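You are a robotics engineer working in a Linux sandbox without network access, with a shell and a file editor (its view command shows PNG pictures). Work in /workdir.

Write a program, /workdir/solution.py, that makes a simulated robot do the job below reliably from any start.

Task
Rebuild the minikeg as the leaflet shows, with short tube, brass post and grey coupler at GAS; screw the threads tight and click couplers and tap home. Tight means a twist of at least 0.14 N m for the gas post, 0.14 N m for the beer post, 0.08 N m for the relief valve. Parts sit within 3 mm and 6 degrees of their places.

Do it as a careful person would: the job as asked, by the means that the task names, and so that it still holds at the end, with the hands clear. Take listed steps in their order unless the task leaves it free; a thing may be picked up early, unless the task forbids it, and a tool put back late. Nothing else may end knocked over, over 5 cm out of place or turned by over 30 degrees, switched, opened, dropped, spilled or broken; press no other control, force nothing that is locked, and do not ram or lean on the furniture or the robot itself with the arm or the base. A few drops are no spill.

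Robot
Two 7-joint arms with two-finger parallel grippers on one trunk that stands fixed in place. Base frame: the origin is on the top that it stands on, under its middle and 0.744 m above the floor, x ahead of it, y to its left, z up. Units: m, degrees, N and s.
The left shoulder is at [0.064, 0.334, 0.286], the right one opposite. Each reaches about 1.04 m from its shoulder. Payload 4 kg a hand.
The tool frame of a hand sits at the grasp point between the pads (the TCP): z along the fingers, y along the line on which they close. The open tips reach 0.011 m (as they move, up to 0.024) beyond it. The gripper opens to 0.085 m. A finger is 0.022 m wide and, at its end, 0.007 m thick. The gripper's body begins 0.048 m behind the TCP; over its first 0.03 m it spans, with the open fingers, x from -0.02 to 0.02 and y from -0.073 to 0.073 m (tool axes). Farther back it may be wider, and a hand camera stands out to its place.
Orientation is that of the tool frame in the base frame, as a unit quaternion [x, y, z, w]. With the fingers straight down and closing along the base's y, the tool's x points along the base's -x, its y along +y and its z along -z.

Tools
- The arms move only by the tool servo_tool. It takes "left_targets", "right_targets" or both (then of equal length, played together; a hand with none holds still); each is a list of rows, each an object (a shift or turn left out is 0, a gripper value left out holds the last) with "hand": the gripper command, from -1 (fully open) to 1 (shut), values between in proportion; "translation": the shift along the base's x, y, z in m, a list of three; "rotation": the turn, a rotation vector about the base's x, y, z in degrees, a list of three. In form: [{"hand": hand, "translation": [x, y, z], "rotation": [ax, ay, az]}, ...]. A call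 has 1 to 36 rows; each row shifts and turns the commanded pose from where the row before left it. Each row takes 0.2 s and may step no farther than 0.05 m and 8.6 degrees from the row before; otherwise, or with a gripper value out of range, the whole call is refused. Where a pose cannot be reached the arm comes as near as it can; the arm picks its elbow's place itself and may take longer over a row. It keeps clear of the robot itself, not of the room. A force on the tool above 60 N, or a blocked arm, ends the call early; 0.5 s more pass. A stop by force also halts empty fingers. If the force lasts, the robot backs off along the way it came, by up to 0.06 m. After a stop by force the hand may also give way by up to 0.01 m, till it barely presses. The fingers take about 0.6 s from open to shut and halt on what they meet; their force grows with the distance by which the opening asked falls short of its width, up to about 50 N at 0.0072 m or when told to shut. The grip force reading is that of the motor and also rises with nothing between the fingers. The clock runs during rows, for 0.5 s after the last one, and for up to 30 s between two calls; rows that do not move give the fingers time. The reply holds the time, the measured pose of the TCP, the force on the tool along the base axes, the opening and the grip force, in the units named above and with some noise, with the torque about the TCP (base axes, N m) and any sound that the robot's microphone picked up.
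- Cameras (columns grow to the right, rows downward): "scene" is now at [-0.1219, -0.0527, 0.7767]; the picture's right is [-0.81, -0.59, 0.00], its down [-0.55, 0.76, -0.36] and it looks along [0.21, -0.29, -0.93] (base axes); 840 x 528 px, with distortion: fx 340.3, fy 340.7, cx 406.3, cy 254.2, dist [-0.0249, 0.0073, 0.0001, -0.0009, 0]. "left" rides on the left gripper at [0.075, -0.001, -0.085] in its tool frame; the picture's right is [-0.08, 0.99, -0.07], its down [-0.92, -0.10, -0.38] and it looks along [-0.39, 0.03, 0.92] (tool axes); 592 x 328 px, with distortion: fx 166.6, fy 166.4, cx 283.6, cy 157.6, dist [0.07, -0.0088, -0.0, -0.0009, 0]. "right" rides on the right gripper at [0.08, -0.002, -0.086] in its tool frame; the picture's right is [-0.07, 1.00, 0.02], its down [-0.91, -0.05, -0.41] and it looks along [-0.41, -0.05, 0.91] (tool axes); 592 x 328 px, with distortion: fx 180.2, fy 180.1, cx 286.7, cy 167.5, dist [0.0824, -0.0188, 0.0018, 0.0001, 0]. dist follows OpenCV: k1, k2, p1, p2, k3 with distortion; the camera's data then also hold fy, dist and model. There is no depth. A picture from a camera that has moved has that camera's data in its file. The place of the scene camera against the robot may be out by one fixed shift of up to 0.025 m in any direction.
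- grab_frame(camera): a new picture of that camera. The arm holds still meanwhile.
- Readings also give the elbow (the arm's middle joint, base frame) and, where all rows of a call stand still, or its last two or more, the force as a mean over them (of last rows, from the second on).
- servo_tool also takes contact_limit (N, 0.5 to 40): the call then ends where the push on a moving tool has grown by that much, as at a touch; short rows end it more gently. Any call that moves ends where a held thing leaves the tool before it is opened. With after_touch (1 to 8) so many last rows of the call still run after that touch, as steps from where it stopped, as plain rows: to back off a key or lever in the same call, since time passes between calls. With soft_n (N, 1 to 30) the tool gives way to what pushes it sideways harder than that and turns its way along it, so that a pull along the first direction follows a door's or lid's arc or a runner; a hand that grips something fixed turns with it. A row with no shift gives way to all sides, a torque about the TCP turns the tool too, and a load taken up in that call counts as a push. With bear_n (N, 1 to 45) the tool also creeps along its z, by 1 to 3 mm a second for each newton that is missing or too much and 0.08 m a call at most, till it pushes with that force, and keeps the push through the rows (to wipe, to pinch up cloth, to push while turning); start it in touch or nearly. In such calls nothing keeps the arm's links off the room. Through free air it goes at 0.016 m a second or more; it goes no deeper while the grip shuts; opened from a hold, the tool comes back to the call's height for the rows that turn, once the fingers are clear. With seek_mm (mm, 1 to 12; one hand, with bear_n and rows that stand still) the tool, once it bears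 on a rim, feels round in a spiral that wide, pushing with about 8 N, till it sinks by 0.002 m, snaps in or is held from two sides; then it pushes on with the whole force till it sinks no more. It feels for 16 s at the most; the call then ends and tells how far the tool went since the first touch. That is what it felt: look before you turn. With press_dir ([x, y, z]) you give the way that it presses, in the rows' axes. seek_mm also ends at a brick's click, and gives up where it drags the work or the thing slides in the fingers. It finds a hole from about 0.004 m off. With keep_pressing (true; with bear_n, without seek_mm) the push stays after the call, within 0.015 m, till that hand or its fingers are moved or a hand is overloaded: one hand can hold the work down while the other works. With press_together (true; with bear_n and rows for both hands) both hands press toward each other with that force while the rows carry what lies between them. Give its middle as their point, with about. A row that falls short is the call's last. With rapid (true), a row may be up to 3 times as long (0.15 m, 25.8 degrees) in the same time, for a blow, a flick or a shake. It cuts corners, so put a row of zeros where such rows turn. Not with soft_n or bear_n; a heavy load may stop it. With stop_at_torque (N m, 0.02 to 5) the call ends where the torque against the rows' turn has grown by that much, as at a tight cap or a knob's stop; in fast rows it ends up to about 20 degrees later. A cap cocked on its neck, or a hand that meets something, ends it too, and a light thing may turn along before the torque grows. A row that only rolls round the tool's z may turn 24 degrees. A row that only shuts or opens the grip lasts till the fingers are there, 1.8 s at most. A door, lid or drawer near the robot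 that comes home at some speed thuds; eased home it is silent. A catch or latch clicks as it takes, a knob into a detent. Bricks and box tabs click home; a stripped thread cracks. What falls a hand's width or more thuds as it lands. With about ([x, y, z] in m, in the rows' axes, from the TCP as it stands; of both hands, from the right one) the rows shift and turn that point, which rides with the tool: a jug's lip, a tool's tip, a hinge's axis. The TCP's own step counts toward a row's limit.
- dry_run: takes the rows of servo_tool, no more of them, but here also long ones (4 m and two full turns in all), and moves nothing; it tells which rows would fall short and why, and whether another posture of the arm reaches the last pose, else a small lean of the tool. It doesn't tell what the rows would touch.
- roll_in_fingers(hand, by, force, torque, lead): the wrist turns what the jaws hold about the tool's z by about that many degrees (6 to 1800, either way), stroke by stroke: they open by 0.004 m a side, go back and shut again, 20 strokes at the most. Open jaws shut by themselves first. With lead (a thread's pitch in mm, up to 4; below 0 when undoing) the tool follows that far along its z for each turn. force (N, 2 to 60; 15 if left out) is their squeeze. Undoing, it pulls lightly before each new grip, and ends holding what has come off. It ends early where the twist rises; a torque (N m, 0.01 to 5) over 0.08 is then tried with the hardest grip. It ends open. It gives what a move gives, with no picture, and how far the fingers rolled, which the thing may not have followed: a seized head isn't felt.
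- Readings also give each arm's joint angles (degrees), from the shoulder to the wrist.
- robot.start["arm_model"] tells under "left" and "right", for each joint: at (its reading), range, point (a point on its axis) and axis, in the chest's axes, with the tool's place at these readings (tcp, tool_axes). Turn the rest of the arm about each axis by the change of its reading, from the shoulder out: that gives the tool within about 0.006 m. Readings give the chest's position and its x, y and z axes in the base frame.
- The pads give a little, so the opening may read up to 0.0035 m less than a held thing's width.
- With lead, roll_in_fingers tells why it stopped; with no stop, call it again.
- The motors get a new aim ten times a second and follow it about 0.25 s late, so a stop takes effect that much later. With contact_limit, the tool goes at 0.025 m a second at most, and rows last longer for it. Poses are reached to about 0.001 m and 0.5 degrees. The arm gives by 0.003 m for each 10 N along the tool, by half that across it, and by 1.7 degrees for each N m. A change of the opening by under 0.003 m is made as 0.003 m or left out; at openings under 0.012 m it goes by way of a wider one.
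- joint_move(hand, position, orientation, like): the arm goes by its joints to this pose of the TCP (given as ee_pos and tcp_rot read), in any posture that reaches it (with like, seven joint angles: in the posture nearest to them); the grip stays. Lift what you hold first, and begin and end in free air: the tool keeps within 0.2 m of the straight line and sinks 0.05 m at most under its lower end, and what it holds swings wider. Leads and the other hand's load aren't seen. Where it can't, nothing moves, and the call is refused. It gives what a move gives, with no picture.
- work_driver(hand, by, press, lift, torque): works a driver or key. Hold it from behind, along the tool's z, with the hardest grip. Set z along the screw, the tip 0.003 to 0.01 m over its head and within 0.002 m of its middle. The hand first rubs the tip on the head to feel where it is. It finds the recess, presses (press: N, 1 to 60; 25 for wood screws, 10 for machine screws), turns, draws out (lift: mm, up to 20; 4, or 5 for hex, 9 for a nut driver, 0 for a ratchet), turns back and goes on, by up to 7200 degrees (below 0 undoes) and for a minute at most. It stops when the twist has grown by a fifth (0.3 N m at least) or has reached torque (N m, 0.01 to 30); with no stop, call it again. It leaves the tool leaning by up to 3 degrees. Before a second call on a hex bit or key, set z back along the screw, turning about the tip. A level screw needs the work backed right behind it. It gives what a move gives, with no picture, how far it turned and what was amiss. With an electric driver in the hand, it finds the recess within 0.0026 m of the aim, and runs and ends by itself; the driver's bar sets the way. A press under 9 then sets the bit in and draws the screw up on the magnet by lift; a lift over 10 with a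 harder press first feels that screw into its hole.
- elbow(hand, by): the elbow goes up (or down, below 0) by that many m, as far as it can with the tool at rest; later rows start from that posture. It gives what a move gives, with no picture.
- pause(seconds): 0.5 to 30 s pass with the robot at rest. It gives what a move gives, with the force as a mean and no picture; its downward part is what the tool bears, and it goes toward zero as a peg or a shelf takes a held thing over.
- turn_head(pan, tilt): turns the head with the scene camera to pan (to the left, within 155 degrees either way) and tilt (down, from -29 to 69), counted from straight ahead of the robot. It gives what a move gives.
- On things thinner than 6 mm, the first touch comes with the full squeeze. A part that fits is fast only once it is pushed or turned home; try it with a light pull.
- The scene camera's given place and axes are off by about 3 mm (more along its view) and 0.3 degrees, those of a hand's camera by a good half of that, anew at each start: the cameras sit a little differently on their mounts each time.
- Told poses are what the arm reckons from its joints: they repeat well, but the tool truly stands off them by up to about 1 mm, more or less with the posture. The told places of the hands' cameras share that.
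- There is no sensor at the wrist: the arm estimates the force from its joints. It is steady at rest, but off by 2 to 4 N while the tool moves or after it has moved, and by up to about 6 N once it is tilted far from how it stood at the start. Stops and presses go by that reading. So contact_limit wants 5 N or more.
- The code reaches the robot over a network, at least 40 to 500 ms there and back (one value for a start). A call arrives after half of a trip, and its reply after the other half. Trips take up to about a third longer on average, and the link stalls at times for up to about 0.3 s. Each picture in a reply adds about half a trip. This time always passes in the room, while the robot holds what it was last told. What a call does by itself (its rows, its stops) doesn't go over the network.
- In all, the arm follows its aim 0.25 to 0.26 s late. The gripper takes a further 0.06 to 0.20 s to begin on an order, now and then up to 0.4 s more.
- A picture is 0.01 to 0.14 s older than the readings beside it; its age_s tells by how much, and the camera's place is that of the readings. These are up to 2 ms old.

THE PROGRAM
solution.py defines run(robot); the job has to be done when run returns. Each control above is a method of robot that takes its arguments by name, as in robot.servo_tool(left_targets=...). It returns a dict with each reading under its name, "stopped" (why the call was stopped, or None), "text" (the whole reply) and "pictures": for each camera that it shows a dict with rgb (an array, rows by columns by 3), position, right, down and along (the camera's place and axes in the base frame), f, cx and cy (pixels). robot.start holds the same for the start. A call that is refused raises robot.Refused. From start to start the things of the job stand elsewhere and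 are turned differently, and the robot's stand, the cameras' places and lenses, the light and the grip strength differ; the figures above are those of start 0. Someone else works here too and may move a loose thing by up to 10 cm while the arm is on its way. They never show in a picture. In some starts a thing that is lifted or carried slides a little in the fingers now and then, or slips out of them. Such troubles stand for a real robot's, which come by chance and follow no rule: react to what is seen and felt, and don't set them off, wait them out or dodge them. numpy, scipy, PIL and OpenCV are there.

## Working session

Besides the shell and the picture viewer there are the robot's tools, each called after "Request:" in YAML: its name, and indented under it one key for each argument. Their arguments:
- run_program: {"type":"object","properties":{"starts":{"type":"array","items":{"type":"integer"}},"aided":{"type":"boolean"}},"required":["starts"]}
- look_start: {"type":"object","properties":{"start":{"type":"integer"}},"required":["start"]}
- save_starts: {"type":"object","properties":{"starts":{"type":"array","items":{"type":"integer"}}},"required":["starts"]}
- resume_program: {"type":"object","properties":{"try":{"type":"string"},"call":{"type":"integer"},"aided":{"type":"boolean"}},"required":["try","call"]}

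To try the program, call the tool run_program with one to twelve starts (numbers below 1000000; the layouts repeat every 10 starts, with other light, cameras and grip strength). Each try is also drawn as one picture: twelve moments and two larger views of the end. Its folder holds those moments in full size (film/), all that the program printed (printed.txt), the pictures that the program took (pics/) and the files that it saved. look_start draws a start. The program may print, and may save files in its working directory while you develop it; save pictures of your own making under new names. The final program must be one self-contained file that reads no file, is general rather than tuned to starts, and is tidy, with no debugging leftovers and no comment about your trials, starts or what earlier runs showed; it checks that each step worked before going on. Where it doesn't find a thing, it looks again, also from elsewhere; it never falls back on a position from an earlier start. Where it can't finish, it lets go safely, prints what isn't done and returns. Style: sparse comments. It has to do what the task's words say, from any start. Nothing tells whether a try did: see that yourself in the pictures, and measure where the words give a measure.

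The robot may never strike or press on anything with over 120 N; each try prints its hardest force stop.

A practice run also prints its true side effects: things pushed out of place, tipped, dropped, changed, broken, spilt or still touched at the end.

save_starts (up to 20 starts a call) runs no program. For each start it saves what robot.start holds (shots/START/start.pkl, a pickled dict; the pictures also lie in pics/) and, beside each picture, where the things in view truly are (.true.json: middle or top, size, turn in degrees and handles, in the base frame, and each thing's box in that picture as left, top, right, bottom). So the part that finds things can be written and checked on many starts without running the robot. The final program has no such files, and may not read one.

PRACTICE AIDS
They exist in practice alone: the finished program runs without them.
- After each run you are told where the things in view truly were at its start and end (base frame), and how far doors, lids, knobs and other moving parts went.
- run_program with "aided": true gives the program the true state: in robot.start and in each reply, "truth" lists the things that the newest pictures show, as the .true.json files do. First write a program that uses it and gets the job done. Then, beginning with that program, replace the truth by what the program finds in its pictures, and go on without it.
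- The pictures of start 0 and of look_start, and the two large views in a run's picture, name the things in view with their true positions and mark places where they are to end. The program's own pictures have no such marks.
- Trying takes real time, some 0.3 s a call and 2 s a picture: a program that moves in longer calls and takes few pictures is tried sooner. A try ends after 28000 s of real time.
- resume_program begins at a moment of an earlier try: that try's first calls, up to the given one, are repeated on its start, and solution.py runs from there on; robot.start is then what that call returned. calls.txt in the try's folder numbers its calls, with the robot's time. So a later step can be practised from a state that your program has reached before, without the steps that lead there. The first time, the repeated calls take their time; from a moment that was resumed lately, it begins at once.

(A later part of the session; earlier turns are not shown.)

```bash
cd /workdir && cat src/60_survey.py src/70_handling.py
```

```text
# ---------------------------------------------------------------- looking round

@dataclass(eq=False)
class Site:
    """Where a part may be: within a radius of a spot on the table, or in a hole that deep."""
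    spot: np.ndarray
    radius: float = 0.028
    depth: float = 0.0

    def obstacle(self, kinds):
        height = max(LENGTH[part.kind] - part.buried for part, _ in stances([*kinds, 'poppet'], self.spot, self.depth))
        return column(self.spot, 0.045, height)


class Survey:
    """Finds the keg, the furniture and the parts, and finds them again when they have moved."""

    def __init__(self, eyes):
        self.eyes, self.arms, self.planner, self.scene = eyes, eyes.arms, eyes.planner, eyes.scene

    def room(self):
        eyes, scene = self.eyes, self.scene
        behind = Obstacle(pose([-0.7, 0, 0]), np.array([0.5, 2, 2]))
        scene.unknown = [behind, column([0, 0, 0], 2, 0.26)]
        for arm in self.arms:
            eyes.park(arm)
        overviews = [eyes.from_head(pan) for pan in (-50, 50, 0)]
        sightings = [find_keg(view, KEG, np.array([0.3, 0, 0]), (0.5, 0.9), 0.015) for view in overviews]
        share, rough = max(sightings, key=lambda sighting: sighting[0])
        for spot in np.array([[0.3, -0.3, 0], [0.3, 0, 0], [0.3, 0.3, 0], [0.3, -0.6, 0], [0.3, 0.6, 0]]):
            if share < 0.42:
                share, rough = find_keg(eyes.look(spot + KEG_TOP * UP, 0.3, 15), KEG, spot, (0.35, 0.35), 0.01)
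        if share < 0.42:
            raise Trouble('the keg is not in sight')
        scene.keg = raised(rough, -rough[2, 3])
        scene.unknown = [behind] + [Obstacle(pose(scene.keg[:3, 3]) @ spin('z', turn) @ pose([1.2, 0, 0]), np.array([1, 2, 0.28]))
                                    for turn in range(0, 360, 90)]
        views = self.calibrate()
        for view, (share, T) in zip(overviews, sightings):
            view.T = pose((scene.keg - (T if share > 0.42 else rough))[:3, 3]) @ view.T
        for view in views + overviews:
            view.mask(scene.furniture(), scene.table_z)
        share, scene.table = find_table(views + overviews, scene, [scene.keg[:3, 3]] + [arm.base for arm in self.arms])
        share, scene.leaflet = find_leaflet(views + overviews, scene)
        scene.unknown = [column([0, 0, scene.table_z], 2, 0.135)]
        views = eyes.sweep(scene.keg[:3, 3], 0.53, views, 12)
        scene.blocks = find_blocks(views, scene)
        self.take_stock(views)

    def calibrate(self):
        """Fits the keg's pose and the true places of the hands' cameras to views from all round and to a touch."""
        scene, views, poses = self.scene, [], []
        for arm in self.arms:
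            taken = []
            for slant in (15, 15, 35, 35):
                try:
                    taken.append(self.eyes.look(scene.keg[:3, 3] + 0.16 * UP, 0.18, slant, [arm], taken))
                except Trouble:
                    continue
                share, T = find_keg(taken[-1], KEG, scene.keg[:3, 3], (0.16, 0.16), 0.01)
                if share > 0.4:
                    views.append(taken[-1])
                    poses.append(T)
        if len(views) < 3:
            raise Trouble('the hands do not see the keg')
        scene.keg = min(poses, key=lambda T: sum(np.abs(T - other).sum() for other in poses)).copy()
        scene.keg[:3, 3] = np.median([T[:3, 3] for T in poses], axis=0)

        def keg(x):
            return pose(x[:3]) @ scene.keg @ spin('z', x[3])

        def fix(x, arm):
            return pose(*x[4:].reshape(2, 2, 3)[self.arms.index(arm)])

        def adjust(height_spread):
            sights = [(v, KEG_PORTS, lambda x, v=v: v.tool @ inverse(v.tool @ fix(x, v.arm)) @ keg(x)) for v in views]
            return refine(sights, [0.005, 0.005, height_spread, 1] + [0.003] * 12, (6, 5, 4, 3, 2, 1.5, 1.2, 1.2))
        scene.keg = keg(adjust(0.01))
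        scene.keg[2, 3] = self.touch_boss() - BOSS_TOP * MM
        x = adjust(0.1 * MM)
        scene.keg, scene.table_z = keg(x), keg(x)[2, 3]
        for view in views:
            view.arm.camera_fix = fix(x, view.arm)
            view.T = view.tool @ view.arm.camera_fix @ inverse(view.tool) @ view.T
        return views

    def touch_boss(self):
        """Height of the keg's bosses, felt with shut fingers."""
        tops = [apply(self.scene.keg, PORTS[name] + BOSS_TOP * MM * UP) for name in ('GAS', 'BEER')]
        goals = [from_above(top + (tip_reach(0) + 7 * MM) * UP, a) for top in tops for a in range(0, 360, 30)]
        ways = [way for arm in self.arms for way in self.planner.approaches(arm, goals, arm.opening, 0.025)]
        way = self.eyes.go(sorted(ways, key=lambda way: way.cost + self.eyes.effort(way)))
        arm = way.arm
        arm.set_opening(0)
        arm.settle(way.goal)
        touched = arm.lower(15 * MM)
        height = arm.tool[2, 3] - tip_reach(0)
        arm.slide(raised(way.goal, 0.03))
        arm.set_opening(WIDE)
        if not touched:
            raise Trouble('the keg is not where it was seen')
        return height

    def needed(self):
        """The kinds of parts that must be lying about."""
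        accounted = self.scene.fitted + [arm.load for arm in self.arms if arm.load]
        return Counter(seat.kind for seat in STEPS) - Counter(thing.kind for thing in accounted)

    def missing(self):
        return list((self.needed() - Counter(part.kind for part in self.scene.loose)).elements())

    def note(self, part):
        """Adds a loose part; of too many alike, the least certain is dropped. Of two posts, the yellower is the brass one."""
        loose = self.scene.loose
        loose.append(part)
        kinds = POSTS if part.kind in POSTS else [part.kind]
        alike = sorted((other for other in loose if other.kind in kinds), key=lambda other: -other.evidence)
        if len(alike) > sum(self.needed()[kind] for kind in kinds):
            loose.remove(alike.pop())
        if len(alike) == len(kinds) == 2:
            for other, kind in zip(sorted(alike, key=lambda other: -other.yellow), POSTS):
                loose[loose.index(other)] = replace(other, kind=kind)

    def take_stock(self, views):
        """Examines the holes of the blocks and the busy spots in the views, till all parts are accounted for."""
        scene = self.scene
        for view in views:
            view.mask(scene.furniture(), scene.table_z)
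        spots = busy_spots(views, scene, scene.blocks + [arm.plate for arm in self.arms])[:20]
        holes = [Site(apply(block.T, [x, 0, block.half[2]]), 0.005, 2 * block.half[2] - 4 * MM)
                 for block in scene.blocks if block.half[1] > block.half[2] for x in (-0.062, 0, 0.062)]
        holes = [hole for hole in holes if any(view.shows(hole.spot[None] + 0.05 * UP, 0.5)[0] for view in views)]
        likely = [hole for hole in holes if hole.depth > 0.03]
        likely += sorted((Site(spot) for score, spot in spots[:9] if score > 1), key=lambda site: -site.spot[1])
        sites = likely + [Site(spot) for i, (score, spot) in enumerate(spots) if i >= 9 or score <= 1] + [h for h in holes if h not in likely]
        while True:
            known = [o for part in scene.loose for o in part.obstacles()]
            sites = [site for site in sites if all(o.distance(site.spot + 0.012 * UP) > 0.01 for o in known)]
            if not sites or not (self.missing() or sites[0] in likely):
                break
            scene.unknown = [site.obstacle(self.missing()) for site in sites]
            with suppress(Trouble):
                self.examine(sites.pop(0), self.missing() + [part.kind for part in scene.loose if not part.buried])
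        scene.unknown = []

    def examine(self, site, kinds):
        """Notes the part, of one of these kinds, that close-ups show at a site."""
        options, views = stances(sorted(set(kinds)), site.spot, site.depth), []
        aim = site.spot + (0.03 if site.depth else 0.015) * UP
        known = [o for part in self.scene.loose for o in part.obstacles(2 * MM)]
        if not options:
            return
        for slant in (15, 35, 35, 15):
            views.append(self.eyes.look(aim, 0.145, slant, unlike=views))
            views[-1].mask(known, self.scene.table_z)
            if len(views) > 1:
                guesses = recognise(views, options, site.radius)
                best = guesses[0]
                share = min(best.share, support(views[-1:], best.solids, best.T)[0] + 0.1)
                if share < GONE or share > FOUND and best.evidence > 35 and not in_doubt(guesses):
                    break
        if share > FOUND and best.evidence > 35 and all(o.distance(best.middle) > 0 for o in known):
            self.note(best)

    def review(self, views):
        """Forgets the loose parts that the views show to be gone."""
        for part in list(self.scene.loose):
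            near = [view for view in views if view.shows(part.middle[None], 0.25)[0]]
            if near:
                T = best_shift(near, part.solids, part.T, disc(3 * MM, MM))[1]
                share, length = support(near, part.solids, T)
                if share < GONE and length > 60:
                    self.scene.loose.remove(part)

    def search(self, near):
        """Looks for the missing parts: round a place, and then all over the table."""
        scene = self.scene
        for centre, radius, least in ((near, 0.14, 5), (scene.table[:3, 3], 0.8, 10)):
            scene.unknown = [column([0, 0, scene.table_z], 2, 0.06)]
            views = self.eyes.sweep(centre, radius, least=least)
            self.review(views)
            self.take_stock(views)
            if not self.missing():
                break

    def confirm(self, arm, part):
        """Corrects a loose part's pose by a picture from the hand that is about to take it."""
        view = self.eyes.from_hand(arm, part.middle[2])
        self.review([view])
        if part not in self.scene.loose:
            raise Trouble(f'the {part.kind} is no longer where it was')
        part.T = polish([view], replace(part, T=best_shift([view], part.solids, part.T, disc(3 * MM, 0.6 * MM))[1]), MM, 0.1 * MM).T

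    def sight_keg(self, view):
        """The keg's pose as a picture shows it."""
        solids = self.scene.keg_solids()
        T = fit_level([view], solids, self.scene.keg, [MM, MM, 0.01 * MM, 0.3], (3, 2, 1.5, 1.2))
        return T

    def sight_load(self, arm, view):
        """The pose in the hand of what it holds, as a picture shows it."""
        load, pinch = arm.load, pose([0, 0, tip_reach(arm.opening) - 5 * MM])

        def held(x):
            return pinch @ pose([x[0], 0, x[1]]) @ spin('y', x[2]) @ inverse(pinch) @ load.T @ spin('z', x[3])
        x = refine([(view, SHAPES[load.kind], lambda x: view.tool @ held(x))], [0.7 * MM, 0.7 * MM, 2, 3])
        return held(x)


# ---------------------------------------------------------------- taking hold of parts

# Where a part is gripped: height along its axis, width there, and how far the fingertips may reach past that point (mm).
STANDING_GRIP = {'relief valve': (18, 20, 6), 'short tube': (43.3, 16, 4), 'long tube': (126.3, 16, 4), 'poppet': (31, 5.8, 8),
                 'gas post': (15, 26, 9), 'beer post': (15, 26, 9), 'gas coupler': (24, 28.8, 10), 'beer coupler': (24, 28.8, 10),
                 'tap': (28, 19.8, 8)}
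LYING_GRIP = {'relief valve': (18, 20, 7), 'short tube': (27, 8.6, 5), 'long tube': (105, 8.6, 5), 'poppet': (21, 12, 4),
              'gas post': (16, 30, 7), 'beer post': (16, 30, 7), 'gas coupler': (14, 33, 6), 'beer coupler': (25, 28.8, 8),
              'tap': (56, 13, 5)}
SLIM, SPOUTED = ('short tube', 'long tube', 'poppet', 'tap'), ('gas coupler', 'tap')
TWISTS = {'relief valve': 0.12, 'gas post': 0.2, 'beer post': 0.2}
PAD_HALF, SLACK, HOVER = 11 * MM, 14 * MM, 0.07


@dataclass
class Grip:
    """A way to hold a part: the part's pose in the tool's frame, its width between the pads, and the opening to come in with."""
    kind: str
    T: np.ndarray
    width: float
    opening: float
    cost: float

    @property
    def slant(self):
        """Degrees between the hand and the part's axis; zero from straight above its top."""
        return degrees_between(self.T[:3, 2], -UP)

    def free_length(self):
        """How far the part's foot stands out below the fingertips."""
        return apply(inverse(self.T), [[x, 0, tip_reach(self.width)] for x in (-PAD_HALF, PAD_HALF)])[:, 2].min()

    def can_stand(self):
        """Whether the hand can stand the part on the table."""
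        balls = hand_balls(self.opening)
        return self.kind not in ('long tube', 'tap') and (apply(inverse(self.T), balls[:, :3])[:, 2] - balls[:, 3]).min() > 2 * MM


def make_grips(part, options, slack):
    """Grips from a band on the part, the direction of the hand's x, its lean and its cant, leaving out those too near the table."""
    found, floor = [], part.foot + part.buried
    for height, width, past, direction, lean, cant, cost in options:
        tool = from_above(apply(part.T, [0, 0, height * MM]), direction) @ spin('x', cant) @ spin('y', lean)
        dip = np.abs(tool[2, :2]) @ [PAD_HALF, (width * MM + slack) / 2 + 7 * MM]
        past = min(past * MM, (tool[2, 3] - floor - 1.5 * MM - dip) / -tool[2, 2])
        if past > 1.4 * MM:
            held = inverse(tool @ pose([0, 0, past - tip_reach(width * MM)])) @ part.T
            found.append(Grip(part.kind, held, width * MM, width * MM + slack, cost + np.clip(1 - past / (4 * MM), 0, 1)))
    return found


def grips(part, slack, cants=(0,)):
    """The ways to grip a resting part across its axis."""
    kind, axis = part.kind, part.T[:3, 2]
    if abs(axis[2]) < 0.7:
        leans = (0, 10, -10, 20, -20, 30, -30, 40, -40)
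        return make_grips(part, [(*LYING_GRIP[kind], heading(axis) + turn, lean, cant, abs(cant) / 20)
                                 for turn in (0, 180) for lean in leans for cant in cants], slack)
    band, leans = STANDING_GRIP[kind], (0, 15, -15, 30, -30, 45, 60)
    if axis[2] < 0:
        band, leans = (min(band[0], LENGTH[kind] / MM - 15), 8.6 if 'tube' in kind else band[1], 2), (60, 70)
    turns = (0, 180) if kind in SPOUTED else range(0, 360, 60 if 'post' in kind else 30)
    return make_grips(part, [(*band, heading(part.T[:3, 0]) + turn, lean, 0, abs(lean) / 40) for turn in turns for lean in leans], slack)


def awkward_grips(part):
    """Grips for a part that lies hemmed in: with the hand canted, or from end to end."""
    if abs(part.T[2, 2]) > 0.7:
        return []
    length = LENGTH[part.kind] / MM
    ends = [(length / 2, length, 7, heading(part.T[:3, 2]) + turn, lean, 0, 3) for turn in (90, 270) for lean in range(-40, 41, 10)]
    return grips(part, SLACK / 2, (10, -10, 20, -20)) + make_grips(part, ends * (part.kind not in SLIM), SLACK / 2)


def laid_down(grip):
    """The part's orientation once the hand has tipped it on to its side."""
    axis = grip.T[:3, 2]
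    lean = (np.degrees(np.arctan2(axis[2], axis[0])) + 90) % 180 - 90
    return from_above([0, 0, 0], 0) @ spin('y', lean) @ grip.T


@dataclass
class Move:
    """A way to pick a part up, and the poses in which it may be set down; none if it goes to the keg."""
    way: Approach
    grip: Grip
    places: list = None


class Tactics:
    """Chooses the arm, the grip and, where needed, a place on the table to change the grip."""

    def __init__(self, planner):
        self.planner, self.arms, self.scene = planner, planner.arms, planner.scene

    def pickups(self, part, options):
        moves = []
        for opening in {grip.opening for grip in options}:
            alike = [grip for grip in options if grip.opening == opening]
            for arm in self.arms:
                ways = self.planner.approaches(arm, [part.T @ inverse(g.T) for g in alike], opening, HOVER, skip=[part])
                moves += [Move(way, alike[way.index]) for way in ways]
        return sorted(moves, key=lambda move: move.way.cost + move.grip.cost)

    def setdowns(self, arm, grip, places, skip=()):
        return self.planner.approaches(arm, [T @ inverse(grip.T) for T in places], grip.opening, HOVER, grip, skip)

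    def stroke(self, arm, posture, opening, seat):
        """Degrees, in whole flats of a hexagon, by which the hand is free to roll clockwise from a posture."""
        postures = posture + np.outer(np.radians(np.arange(0, 131, 10)), np.eye(7)[6]) * np.sign(arm.axes[6] @ arm.tool_axes[:, 2])
        gaps = np.minimum(*self.planner.clearance(arm, postures, opening, None, self.scene.below(seat)))
        free = (gaps > 0) & (np.abs(postures[:, 6]) < arm.high[6] - 0.1)
        return max(np.cumprod(free).sum() - 2, 0) // 6 * 60

    def fittings(self, arm, grip, seat):
        """Ways to bring a held part to its seat."""
        if grip.slant > (95 if grip.kind in SLIM else 1) or abs(grip.T[1, 2]) > 0.3:
            return []
        lowest = max(seat.home, seat.rim + 1.5 - grip.free_length() / MM) if grip.kind in SLIM else seat.home
        turns = [0] if grip.kind in SPOUTED and grip.slant < 1 else range(0, 360, 15)
        goals = [seat.at(self.scene, lowest) @ spin('z', turn) @ inverse(grip.T) for turn in turns]
        ways = []
        for headroom in (30, 12):
            ways = ways or self.planner.approaches(arm, goals, grip.opening, (seat.clear + headroom - lowest) * MM, grip, self.scene.below(seat))
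        if grip.kind in TWISTS:
            strokes = [self.stroke(arm, way.posture, grip.opening, seat) for way in ways]
            ways = [replace(way, cost=way.cost + 240 / stroke) for way, stroke in zip(ways, strokes) if stroke]
        return sorted(ways, key=lambda way: way.cost)

    def spots(self, part, count=8):
        """Clear places on the table, the roomiest first."""
        points = apply(self.scene.table, disc(0.7, 0.025))
        points = points[(self.scene.inside_table(points) > 0.08) & (points[:, 0] > 0.1)]
        points[:, 2] = self.scene.table_z
        things = self.scene.obstacles([part]) + MAST + [column(arm.base, 0.2, 0.3) for arm in self.arms]
        room = np.min([o.distance(points + 0.02 * UP) for o in things] + [self.scene.inside_table(points) - 0.03], axis=0)
        reach = np.array([flat_distance(points, arm.base) for arm in self.arms])
        worth = np.minimum(room, 0.1) - 0.15 * np.abs(reach - 0.45).mean(0) - 0.03 * flat_distance(points, part.middle)
        roomy = room > LENGTH[part.kind] / 2 + 0.02
        chosen = []
        for point in points[roomy][np.argsort(-worth[roomy])]:
            if len(chosen) < count and all(flat_distance(point, other) > 0.09 for other in chosen):
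                chosen.append(point)
        return chosen

    def choose(self, part, seat):
        """The best next move for a part; awkward grips come last."""
        for options in (grips(part, SLACK), grips(part, SLACK / 2), awkward_grips(part)):
            moves = self.pickups(part, options)
            move = moves and (self.to_seat(moves, seat) or self.to_stand(part, moves, seat) or self.to_lie(part, moves, seat))
            if move:
                return move
        raise Trouble(f'no way to pick up the {part.kind}')

    def to_seat(self, moves, seat):
        rated = []
        for move in sorted(moves, key=lambda move: move.way.cost + move.grip.cost + 9 * (move.grip.slant > 1)):
            ways = self.fittings(move.way.arm, move.grip, seat) if sum(m.way.arm is move.way.arm for _, m in rated) < 2 else []
            if ways:
                rated.append((move.way.cost + move.grip.cost + 9 * (move.grip.slant > 1) + ways[0].cost, move))
        return min(rated, key=lambda option: option[0], default=(0, None))[1]

    def reachable(self, part, places, takers):
        """Those of the places from which one of the arms can take the part with its grip."""
        good = {way.index for arm, grip in takers for way in self.setdowns(arm, grip, places, [part])}
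        return [places[i] for i in sorted(good)]

    def to_stand(self, part, moves, seat):
        """A move that stands the part where a hand can take it straight to its seat."""
        moves = [move for move in moves if move.grip.can_stand()]
        if not moves:
            return None
        upright = [grip for grip in grips(Part(part.kind, np.eye(4)), SLACK) if grip.slant < 1]
        takers = [(arm, grip) for arm in self.arms for grip in upright[::len(upright) // 2] if self.fittings(arm, grip, seat)]
        places = self.reachable(part, [pose(spot) @ spin('z', turn) for spot in self.spots(part) for turn in range(0, 360, 30)], takers)
        return next((replace(move, places=places) for move in moves if self.setdowns(move.way.arm, move.grip, places, [part])), None)

    def to_lie(self, part, moves, seat):
        """A move that lays the part where a hand can take it with a better grip."""
        spots = self.spots(part)
        for move in moves[:12]:
            lying = Part(part.kind, part.T if abs(part.T[2, 2]) < 0.7 else laid_down(move.grip))
            lying = Part(part.kind, pose([*-lying.middle[:2], -lying.foot]) @ lying.T)
            places = [pose(spot) @ spin('z', turn) @ lying.T for spot in spots for turn in range(0, 360, 30)]
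            places = [places[way.index] for way in self.setdowns(move.way.arm, move.grip, places, [part])]
            takers = [(arm, grip) for arm in self.arms for grip in grips(lying, SLACK)
                      if places and (grip.can_stand() or self.fittings(arm, grip, seat))]
            places = self.reachable(part, places, takers)
            if places:
                return replace(move, places=places)
        return None
```

```bash
cd /workdir && cat src/80_assembly.py src/90_run.py src/log.py dev.py ed.py t21.py; ls data runs
```

```text
# ---------------------------------------------------------------- putting the keg together

PECKS = [np.zeros(3)] + [radius * MM * np.array([np.cos(a), np.sin(a), 0])
                         for radius, count in ((1.1, 6), (2.2, 12)) for a in np.arange(count) * 2 * np.pi / count]


class Assembly:
    def __init__(self, survey, tactics):
        self.survey, self.tactics = survey, tactics
        self.eyes, self.arms, self.scene = survey.eyes, survey.arms, survey.scene
        self.focus = self.scene.keg[:3, 3]

    def install(self, seat):
        for _ in range(8):
            try:
                if self.survey.missing():
                    self.survey.search(self.focus)
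                parts = [part for part in self.scene.loose if part.kind == seat.kind]
                if not parts:
                    raise Trouble(f'the {seat.kind} is not in sight')
                move = self.tactics.choose(parts[0], seat)
                self.pick(parts[0], move)
                if move.places:
                    self.set_down(move.way.arm, move.places)
                else:
                    return self.fit(move.way.arm, seat)
            except Trouble as trouble:
                print(trouble)
                self.recover()
        raise Trouble(f'the {seat.kind} could not be fitted')

    def recover(self):
        for arm in self.arms:
            if arm.tool[2, 3] < 0.3:
                arm.slide(raised(arm.tool, 0.05))
            if arm.load:
                raise Trouble('load')

    def pick(self, part, move):
        arm, grip = move.way.arm, move.grip
        self.focus = part.middle
        arm.set_opening(grip.opening)
        self.eyes.go([move.way])
        self.survey.confirm(arm, part)
        goal = part.T @ inverse(grip.T)
        arm.settle(raised(goal, HOVER), MM)
        if not arm.feel(raised(goal, 2 * MM)):
            raise Trouble(f'the hand met something on its way to the {part.kind}')
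        arm.settle(goal)
        arm.set_opening(0)
        self.scene.loose.remove(part)
        arm.load = grip
        self.check_grip(arm)
        arm.slide(raised(goal, HOVER), 0.02)
        self.check_grip(arm)
        self.survey.sight_load(arm, self.eyes.from_hand(arm, arm.tool[2, 3] - 0.15))

    def check_grip(self, arm):
        if not -5 * MM < arm.opening - arm.load.width < 3 * MM:
            kind, opening, arm.load = arm.load.kind, arm.load.opening, None
            arm.set_opening(opening)
            raise Trouble(f'the {kind} is not in the hand')

    def let_go(self, arm, lift=HOVER):
        arm.set_opening(arm.load.opening)
        arm.load = None
        arm.slide(raised(arm.tool, lift), 0.02)

    def set_down(self, arm, places):
        kind = arm.load.kind
        way = self.eyes.go(self.tactics.setdowns(arm, arm.load, places))
        self.check_grip(arm)
        self.survey.sight_load(arm, self.eyes.from_hand(arm, self.scene.table_z))
        goal = places[way.index] @ inverse(arm.load.T)
        arm.settle(raised(goal, HOVER), MM)
        if arm.feel(raised(goal, 3 * MM)):
            arm.lower(9 * MM)
        self.let_go(arm)
        self.focus = Part(kind, places[way.index]).middle
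        self.survey.examine(Site(np.array([*self.focus[:2], self.scene.table_z]), 0.01), [kind])

    def fit(self, arm, seat):
        scene = self.scene
        way = self.eyes.go(self.tactics.fittings(arm, arm.load, seat))
        self.check_grip(arm)
        target = inverse(scene.keg) @ way.goal @ arm.load.T
        lowest = target[2, 3] / MM
        view = self.eyes.from_hand(arm, scene.keg[2, 3] + 0.151)
        self.survey.sight_load(arm, view)
        view.mask(Part(seat.kind, arm.tool @ arm.load.T).obstacles(2 * MM), scene.table_z)
        keg = self.survey.sight_keg(view)

        def at(height):
            return keg @ raised(target, (height - lowest) * MM) @ inverse(arm.load.T)

        def foot():
            return (inverse(keg) @ arm.tool @ arm.load.T)[2, 3] / MM
        arm.settle(at(seat.clear + 5))
        if seat.clear > seat.rim and not arm.feel(at(seat.rim + 3)):
            raise Trouble(f'the {seat.kind} does not go over the poppet')
        entry = min(seat.rim - max(seat.rests, lowest), 5)
        for offset in PECKS:
            arm.settle(pose(offset) @ at(seat.rim + 2.5), 0.4 * MM)
            arm.lower((entry + 3) * MM)
            print('   peck', offset, foot())
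            if foot() < seat.rim - 0.6 * entry:
                break
            arm.shift(2 * MM * UP)
        else:
            raise Trouble(f'the {seat.kind} does not go in')
        if foot() > max(seat.rests, lowest) + 6:
            arm.feel(pose(offset) @ at(max(seat.rests + 3, lowest)))
        arm.lower((foot() - lowest) * MM)
        print('   rests', foot())
        if seat.kind in TWISTS:
            self.screw(arm, seat)
        elif seat.home < seat.rests:
            self.press(arm, seat)
        print('   home', foot())
        scene.fitted.append(Part(seat.kind, pose(seat.at(scene, seat.home)[:3, 3] - (arm.tool @ arm.load.T)[:3, 3]) @ arm.tool @ arm.load.T))
        self.let_go(arm, 0.055)
        self.eyes.from_hand(arm, scene.keg[2, 3] + 0.151)

    def screw(self, arm, seat):
        start = arm.tool
        stroke = max(self.tactics.stroke(arm, arm.joints, arm.load.opening, seat), 60)
        for rolled in range(0, 2400, stroke):
            reply = arm.link.call('roll_in_fingers', hand=arm.name, by=int(stroke), torque=TWISTS[seat.kind], lead=1.3)
            if reply['stopped']:
                break
            start[2, 3] = arm.tool[2, 3]
            back = arm.tool[:3, 2] * (arm.tool[:3, 2] @ np.degrees(turn_between(arm.tool, start)))
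            arm.rows([{'rotation': (back / 6).tolist()}] * 6)
            arm.settle(start, MM)
        if 'twist' not in (reply['stopped'] or ''):
            raise Trouble(f'the {seat.kind} does not get tight')

    def press(self, arm, seat):
        reply = arm.rows([{}] * 10, bear_n=45)
        print('   pressed', arm.tool[2, 3], arm.reading('ft_force'))


def run(robot):
    link = Link(robot)
    arms = [Arm(link, 'left'), Arm(link, 'right')]
    planner = Planner(arms, Scene())
    eyes = Eyes(link, arms, planner)
    survey = Survey(eyes)
    left = list(STEPS)
    try:
        survey.room()
        assembly = Assembly(survey, Tactics(planner))
        while left:
            assembly.install(left[0])
            left.pop(0)
    except Trouble as trouble:
        print(f'Stopped: {trouble}. Not fitted:', ', '.join(f'{seat.kind} ({seat.port})' for seat in left))
    for arm in arms:
        eyes.park(arm)


import pickle, time as _time, traceback as _tb
np.set_printoptions(precision=1, suppress=True, linewidth=200)
REC = dict(pics=[], tag=[], n=0)
NAMES = {'short dip tube': 'short tube', 'long dip tube': 'long tube', 'keg tap': 'tap'}
_G = {}
_call = Link.call
def _logged(self, control, **a):
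    REC['n'] += 1; _G['link'] = self
    reply = _call(self, control, **a)
    if control == 'grab_frame':
        e = _G['eyes']; sc = e.scene
        REC['pics'].append(dict(camera=a['camera'], n=REC['n'], tag='/'.join(REC['tag']), truth=reply.get('truth'), read={k: v for k, v in self.readings.items() if k.endswith(('ee_pos', 'tcp_rot', 'width', 'angles', 'clock'))},
            load={m.name: m.load and dict(vars(m.load)) for m in e.arms}, fix={m.name: m.camera_fix for m in e.arms}, scene=(sc.table_z, sc.table, sc.leaflet, None if sc.keg is None else sc.keg.copy()),
            blocks=[(b.T, b.half) for b in sc.blocks], loose=[(p.kind, p.T, p.buried) for p in sc.loose], fitted=[(p.kind, p.T, p.buried) for p in sc.fitted]))
        for m in e.arms:
            if m.load and m.name == a['camera'] and reply.get('truth'): print('      load truth', m.load.kind, 'pic', len(REC['pics']), 'open %.1f' % (m.opening * 1000), _against(m.load.kind, m.tool @ m.load.T, m.tool))
    extra = [l for l in reply.get('text', '').split('\n') if l and not l.startswith(('clock', 'left_', 'right_', 'chest ', 'head pan', 'left joints allow', 'right joints allow', 'stops so far', 'strokes'))]
    if control == 'roll_in_fingers':
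        m = _G['eyes'].arms[a['hand'] == 'right']; _G['rolled'] = _G.get('rolled', 0) + reply.get('fingers rolled', 0)
        extra = [] if len(extra) == 1 and _G['rolled'] > 130 else extra + [f"sum {_G['rolled']} q7 {np.degrees(m.joints[6]):.0f} open {m.opening * 1000:.1f} at {m.tool[:3, 3] * 1000} F {m.reading('ft_force')}"]
    if extra and control != 'grab_frame': print('      [%d %s]' % (REC['n'], control), ' | '.join(extra)[:400])
    return reply
Link.call = _logged
def _against(kind, T, frame=np.eye(4)):
    ts = [t for t in _G['link'].readings.get('truth') or [] if NAMES.get(t['name'], t['name']) == kind]
    if not ts: return ''
    c = apply(T, [{'gas coupler': 0.0095, 'tap': 0.02}.get(kind, 0), 0, LENGTH[kind] / 2]); t = min(ts, key=lambda t: np.linalg.norm(t['centre'] - c))
    yaw = ' yaw %.0f' % ((t['yaw'] - 90 - heading(T[:3, 0]) + 180) % 360 - 180) if kind in SPOUTED and T[2, 2] > .9 else ''
    return f"true-mine {frame[:3, :3].T @ (t['centre'] - c) * 1000} tilt {t['tilt']}/{degrees_between(T[:3, 2], UP):.0f}{yaw}"
def _wrap(cls, name, before=None, after=None):
    f = getattr(cls, name, None)
    if f is None: return
    def g(self, *a, **k):
        REC['tag'].append(name)
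        if before: print('  ' * (len(REC['tag']) - 1) + f"{name} t={_G['link'].readings['clock']:.0f} n={REC['n']} pic={len(REC['pics'])}", before(self, *a))
        try: r = f(self, *a, **k)
        finally: REC['tag'].pop()
        if after: print('  ' * (len(REC['tag']) + 1) + name + ' ->', after(self, r, *a))
        return r
    setattr(cls, name, g)
_init = Eyes.__init__
def _eyes(self, link, *a): _G['eyes'] = self; _G['link'] = link; REC['start'] = dict(link.robot.start); _init(self, link, *a)
Eyes.__init__ = _eyes
def _part(p): return f"{p.kind} {p.middle * 1000} tilt {degrees_between(p.T[:3, 2], UP):.0f} share {p.share:.2f} {_against(p.kind, p.T)}"
def _ex0(s, site, kinds): _G['known'] = list(s.scene.loose); return f'{site.spot * 1000} {site.depth:.3f}'
def _delta(A, B): return f"{(B - A)[:3, 3] * 1000} {np.degrees(turn_between(A, B))}"
def _keg(s, T):
    t = [t for t in _G['link'].readings.get('truth') or [] if t['name'] == 'party minikeg']
    return f"{T[:3, 3] * 1000} {heading(T[:3, 0]):.1f} " + (f"true {t[0]['centre'][:2]} {t[0]['foot_top_z'][0]} {t[0]['yaw']}" if t else '')
def _c0(s, arm, part): _G['T'] = part.middle; return ''
def _s0(s, *a): _G['rolled'] = 0; return ''
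def _l0(s, arm, *a): _G['L'] = arm.load.T; return ''
_wrap(Survey, 'calibrate', lambda s: '', lambda s, r: _keg(s, s.scene.keg) + ''.join(' ' + _delta(np.eye(4), m.camera_fix) for m in s.arms))
_wrap(Survey, 'touch_boss', None, lambda s, r: f'{r * 1000 - 153.4:.1f} seen {s.scene.keg[2, 3] * 1000:.1f}')
_wrap(Survey, 'take_stock', lambda s, v: s.missing(), lambda s, r, v: s.missing())
_wrap(Survey, 'search', lambda s, *a: s.missing())
_wrap(Survey, 'examine', _ex0, lambda s, r, *a: [_part(p) for p in s.scene.loose if p not in _G['known']])
_wrap(Survey, 'confirm', _c0, lambda s, r, arm, p: f"moved {(p.middle - _G['T']) * 1000} {_against(p.kind, p.T)}")
_wrap(Survey, 'sight_keg', None, lambda s, r, v: _delta(s.scene.keg, r) + ' %.2f %.0f' % support([v], s.scene.keg_solids(), r))
_wrap(Survey, 'sight_load', None, lambda s, r, arm, v: _delta(arm.load.T, r) + ' %.2f %.0f' % support([v], SHAPES[arm.load.kind], v.tool @ r))
_wrap(Eyes, 'sweep')
_wrap(Assembly, 'install', lambda s, seat: f'{seat.kind} {seat.port}')
_wrap(Assembly, 'pick', lambda s, p, m: f'{p.kind} {m.way.arm.name} slant {m.grip.slant:.0f} open {m.grip.opening * 1000:.0f} q {np.degrees(m.way.posture).round()}')
_wrap(Assembly, 'set_down', lambda s, *a: '')
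_wrap(Assembly, 'fit', lambda s, *a: '', lambda s, r, arm, seat: _against(seat.kind, seat.at(s.scene, seat.home)))
_wrap(Assembly, 'screw', _s0)
_wrap(Assembly, 'recover', lambda s, *a: '')
_run = run
def run(robot):
    t0 = _time.process_time()
    try: _run(robot)
    except Exception: _tb.print_exc(file=__import__('sys').stdout); raise
    finally:
        pickle.dump(REC, open('rec.pkl', 'wb')); print('END t=%.0f calls %d pics %d cpu %.0f' % (_G['link'].readings['clock'], REC['n'], len(REC['pics']), _time.process_time() - t0))
import glob, pickle, sys, os
for _f in sorted(glob.glob('/workdir/src/[1-8][0-9]_*.py')):
    exec(compile(open(_f).read(), _f, 'exec'))
def tool_of(r, h):
    T = pose(r[h + '_ee_pos']); T[:3, :3] = Rotation.from_quat(r[h + '_tcp_rot']).as_matrix(); return T
def load0(f, h):
    d = pickle.load(open(f, 'rb')); v = View(d, tool_of(d['read'], h) if h != 'scene' else None); v.d = d; return v
def overlay(v, items, at, half=45, sc=4, gamma=0.8, label='', flip=False, edges=False):
    u = v.project(np.array(at)); s = -sc if flip else sc
    M = np.array([[s, 0, sc * half - s * u[0]], [0, s, sc * half - s * u[1]]], float)
    src = v.rgb[:, :, ::-1]
    if edges:
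        e = v.tensor[..., 0] + v.tensor[..., 2]; src = np.repeat((255 * e / (e + 12))[..., None], 3, 2)
    im = cv2.warpAffine(np.ascontiguousarray(src), M, (int(2 * half * sc),) * 2, flags=cv2.INTER_CUBIC)
    im = (255 * np.clip(im / 255., 0, 1) ** gamma).astype(np.uint8)
    for solids, T in items:
        _, uv, n, w, outer = v.edges_of(solids, T)
        ok = sample(v.usable, uv) > 0.9
        for p, o, k in zip(uv @ M[:, :2].T + M[:, 2], outer, ok):
            x, y = np.round(p).astype(int)
            if 0 <= x < im.shape[1] - 1 and 0 <= y < im.shape[0] - 1: im[y:y + 1, x:x + 1] = ((0, 255, 0) if o else (255, 255, 0)) if k else (0, 0, 255)
    cv2.putText(im, label, (3, 14), 0, 0.45, (0, 255, 255), 1)
    return im
def grid(ims, n):
    ims = list(ims)
    while len(ims) % n: ims.append(ims[0] * 0)
    return np.vstack([np.hstack(ims[i:i + n]) for i in range(0, len(ims), n)])
import json
from PIL import Image
def sets(tag): return sorted(glob.glob(f'/workdir/data/{tag}_start*'), key=lambda s: int(s.split('start')[-1]))
CAMFIX = pickle.load(open('/workdir/camfix.pkl', 'rb'))
def picture_files(run):
    return [f for f in sorted(glob.glob(run + '/pics/*.png'), key=lambda f: int(os.path.basename(f).split('_')[0])) if not os.path.basename(f).startswith('000_')]
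def read_picture(f):
    d = json.load(open(f[:-4] + '.json')); d['rgb'] = np.array(Image.open(f).convert('RGB')); return d
def load_set(run, want=lambda p: True, fixed=True):
    rec = pickle.load(open(run + '/rec.pkl', 'rb')); out = []
    files = picture_files(run); assert len(files) == len(rec['pics']), (len(files), len(rec['pics']))
    for f, p in zip(files, rec['pics']):
        if not want(p): continue
        h = p['camera']; d = read_picture(f)
        v = View(d, tool_of(p['read'], h) if h != 'scene' else None); v.cam, v.tag, v.read, v.truth, v.file, v.d = h, p['tag'], p['read'], p['truth'], f, d
        v.opening = p['read'].get(h + '_gripper_width'); out.append(v)
        if h != 'scene' and fixed:
            v.T = v.tool @ CAMFIX[run[-2:], h] @ inverse(v.tool) @ v.T
            v.mask(finger_boxes(v.tool, v.opening), 0)
    return out, list(rec['truth'].values())
KIND = {'short dip tube': 'short tube', 'long dip tube': 'long tube', 'keg tap': 'tap'}
np.set_printoptions(precision=2, suppress=True, linewidth=170)
def closeups(run):
    V, truth = load_set(run, lambda p: '[' in p['tag'])
    z = [t for t in truth if t['name'] == 'party minikeg'][0]['foot_top_z'][0]
    for t in truth:
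        W = [v for v in V if v.tag == t['name'] + str(t['centre'])]
        if W: yield KIND.get(t['name'], t['name']), t, W, z

class FakeRobot:
    Refused = RuntimeError
def fake(run):
    rec = pickle.load(open(run + '/rec.pkl', 'rb')); r = FakeRobot(); r.start = rec['start']; link = Link(r)
    return link, [Arm(link, 'left'), Arm(link, 'right')]
def layout_truth(run):
    n = int(run.split('start')[-1]) % 10
    return list(pickle.load(open(glob.glob(f'/workdir/runs/00[67]_start2{n}')[0] + '/rec.pkl', 'rb'))['truth'].values())
class Sim(FakeRobot):
    """kinematic stand-in with dummy pictures"""
    def joint_move(self, hand, position, orientation, like):
        self.t += np.abs(np.array(like) - self.link.readings[hand + '_joint angles']).max() / 17 + 1
        return {'stopped': None, hand + '_ee_pos': position, hand + '_tcp_rot': orientation, hand + '_joint angles': like}
    def grab_frame(self, camera):
        p = dict(self.start['pictures'][camera]); self.t += 0.5; self.n += 1
        if camera != 'scene':
            M = tool_of(self.link.readings, camera) @ inverse(tool_of(self.start, camera))
            p['position'] = apply(M, p['position'])
            for k in ('right', 'down', 'along'): p[k] = M[:3, :3] @ p[k]
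        return {'pictures': {camera: p}, 'stopped': None}
def sim(run):
    rec = pickle.load(open(run + '/rec.pkl', 'rb')); r = Sim(); r.start = rec['start']; link = r.link = Link(r); r.t = r.n = 0
    arms = [Arm(link, 'left'), Arm(link, 'right')]; scene = Scene(); planner = Planner(arms, scene); eyes = Eyes(link, arms, planner)
    if 'scene' in rec: scene.table_z, scene.table, scene.leaflet, scene.keg = rec['scene']
    return r, eyes, rec

def load_new(run, want=lambda p: True):
    """views of an e5 data set, masked as the program would; and the scene"""
    r, eyes, rec = sim(run); files = picture_files(run); assert len(files) == len(rec['pics']); out = []
    for a in eyes.arms: a.camera_fix = rec['fix'][a.name]
    for f, p in zip(files, rec['pics']):
        if p['camera'] == 'scene' or not want(p): continue
        eyes.link.readings.update(p['read']); eyes.picture = lambda c: read_picture(f)
        v = eyes.from_hand(eyes.arms[p['camera'] == 'right'], eyes.scene.table_z); v.tag, v.truth, v.file = p['tag'], p['truth'], f; out.append(v)
    return out, eyes.scene
def load_closeups(run):
    V, scene = load_new(run, lambda p: '[' in p['tag']); scene.blocks = [Obstacle(*b) for b in pickle.load(open(run + '/blocks.pkl', 'rb'))]
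    for t in layout_truth(run):
        W = [v for v in V if v.tag == t['name'] + str(t['centre'])]
        if W and 'block' not in t['name']: yield KIND.get(t['name'], t['name']), t, W, scene
def staged(run):
    r, eyes, rec = sim(run); scene = eyes.scene; scene.blocks = [Obstacle(*b) for b in pickle.load(open(run + '/blocks.pkl', 'rb'))]
    F = pickle.load(open('/workdir/fits0.pkl', 'rb')) + pickle.load(open('/workdir/fits1.pkl', 'rb'))
    for f in F:
        if f[0] == run:
            if f[1] == f[2]: scene.loose.append(Part(f[1], f[3], f[4]))
            else:
                t = [t for t in layout_truth(run) if t['name'] == f[1]][0]; scene.loose.append(Part(f[1], pose([*t['centre'][:2], scene.table_z]) @ resting(f[1], 90, 0)))
    for a in eyes.arms: eyes.park(a)
    return r, eyes

class Replay:
    """pictures of a run logged by src/log.py"""
    def __init__(self, run):
        self.run = run; self.r, self.eyes, self.rec = sim(run); self.scene = self.eyes.scene; self.files = picture_files(run); self.pics = self.rec['pics'][:len(self.files)]
    def state(self, i):
        p, sc, e = self.pics[i], self.scene, self.eyes
        e.link.readings.update(p['read']); sc.table_z, sc.table, sc.leaflet, sc.keg = p['scene']; sc.blocks = [Obstacle(*b) for b in p['blocks']]
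        sc.loose = [Part(*q) for q in p['loose']]; sc.fitted = [Part(*q) for q in p['fitted']]
        for a in e.arms: a.camera_fix = p['fix'][a.name]; a.load = p['load'][a.name] and Grip(**p['load'][a.name])
        return p
    def view(self, i, level=None, fix_from=None):
        p = self.state(i); e = self.eyes; e.picture = lambda c: read_picture(self.files[i])
        if fix_from is not None:
            for a in e.arms: a.camera_fix = self.pics[fix_from]['fix'][a.name]
        if p['camera'] == 'scene':
            self.r.turn_head = lambda **k: {}; v = e.from_head(0)
        else: v = e.from_hand(e.arms[p['camera'] == 'right'], self.scene.table_z if level is None else level)
        v.p = p; return v
    def find(self, tag): return [i for i, p in enumerate(self.pics) if p['tag'].endswith(tag)]
def edit(f, *pairs):
    s = open('/workdir/src/' + f).read()
    for a, b in zip(pairs[::2], pairs[1::2]):
        assert s.count(a) == 1, (f, a, s.count(a))
        s = s.replace(a, b)
    open('/workdir/src/' + f, 'w').write(s)
def between(f, a, b, new):
    s = open('/workdir/src/' + f).read()
    i = s.index(a); j = s.index(b, i + 1) if b else len(s)
    open('/workdir/src/' + f, 'w').write(s[:i] + new + s[j:])
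from dev import *
from t20 import plan
import time
_route = Planner.route
ST = []
def route(self, arm, goal):
    t0 = time.time()
    try: p = _route(self, arm, goal); ST.append((len(p), time.time() - t0)); return p
    except Trouble:
        print('FAIL', arm.name, 'load', arm.load and arm.load.kind, 'open', arm.opening, time.time() - t0)
        for q in (arm.joints, goal):
            print('  ', np.degrees(q).round(), arm.forward(q)[0][0][:3, 3], np.array(self.clearance(arm, q[None], arm.opening, arm.load, moving=True)).ravel() * 1000, self.scene.inside_table(arm.forward(q)[0][0][:3, 3]))
        raise
Planner.route = route
for run in sets('016'):
    if run[-2:] in sys.argv[1:]:
        ST.clear(); r, eyes = staged(run); print(run[-2:], ' | '.join(plan(r, eyes)), round(r.t), np.max(ST, 0), np.mean(ST, 0))
data:
013_start0
013_start1
013_start10
013_start13
013_start2
013_start3
013_start4
013_start5
013_start6
013_start7
013_start8
013_start9
016_start30
016_start31
016_start32
016_start33
016_start34
016_start35
016_start36
016_start37
016_start38
016_start39
017_start46
018_start40
018_start42
018_start44
018_start46
018_start48

runs:
002_start1
003_start3
004_start5
005_start1
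006_start20
006_start23
007_start21
007_start22
007_start24
007_start25
007_start26
007_start27
007_start28
007_start29
008_start26
009_start26
010_start26
011_start26
012_start26
013_start0
013_start1
013_start10
013_start13
013_start2
013_start3
013_start4
013_start5
013_start6
013_start7
013_start8
013_start9
014_start33
014_start38
015_start33
015_start38
016_start30
016_start31
016_start32
016_start33
016_start34
016_start35
016_start36
016_start37
016_start38
016_start39
017_start46
018_start40
018_start42
018_start44
018_start46
018_start48
```

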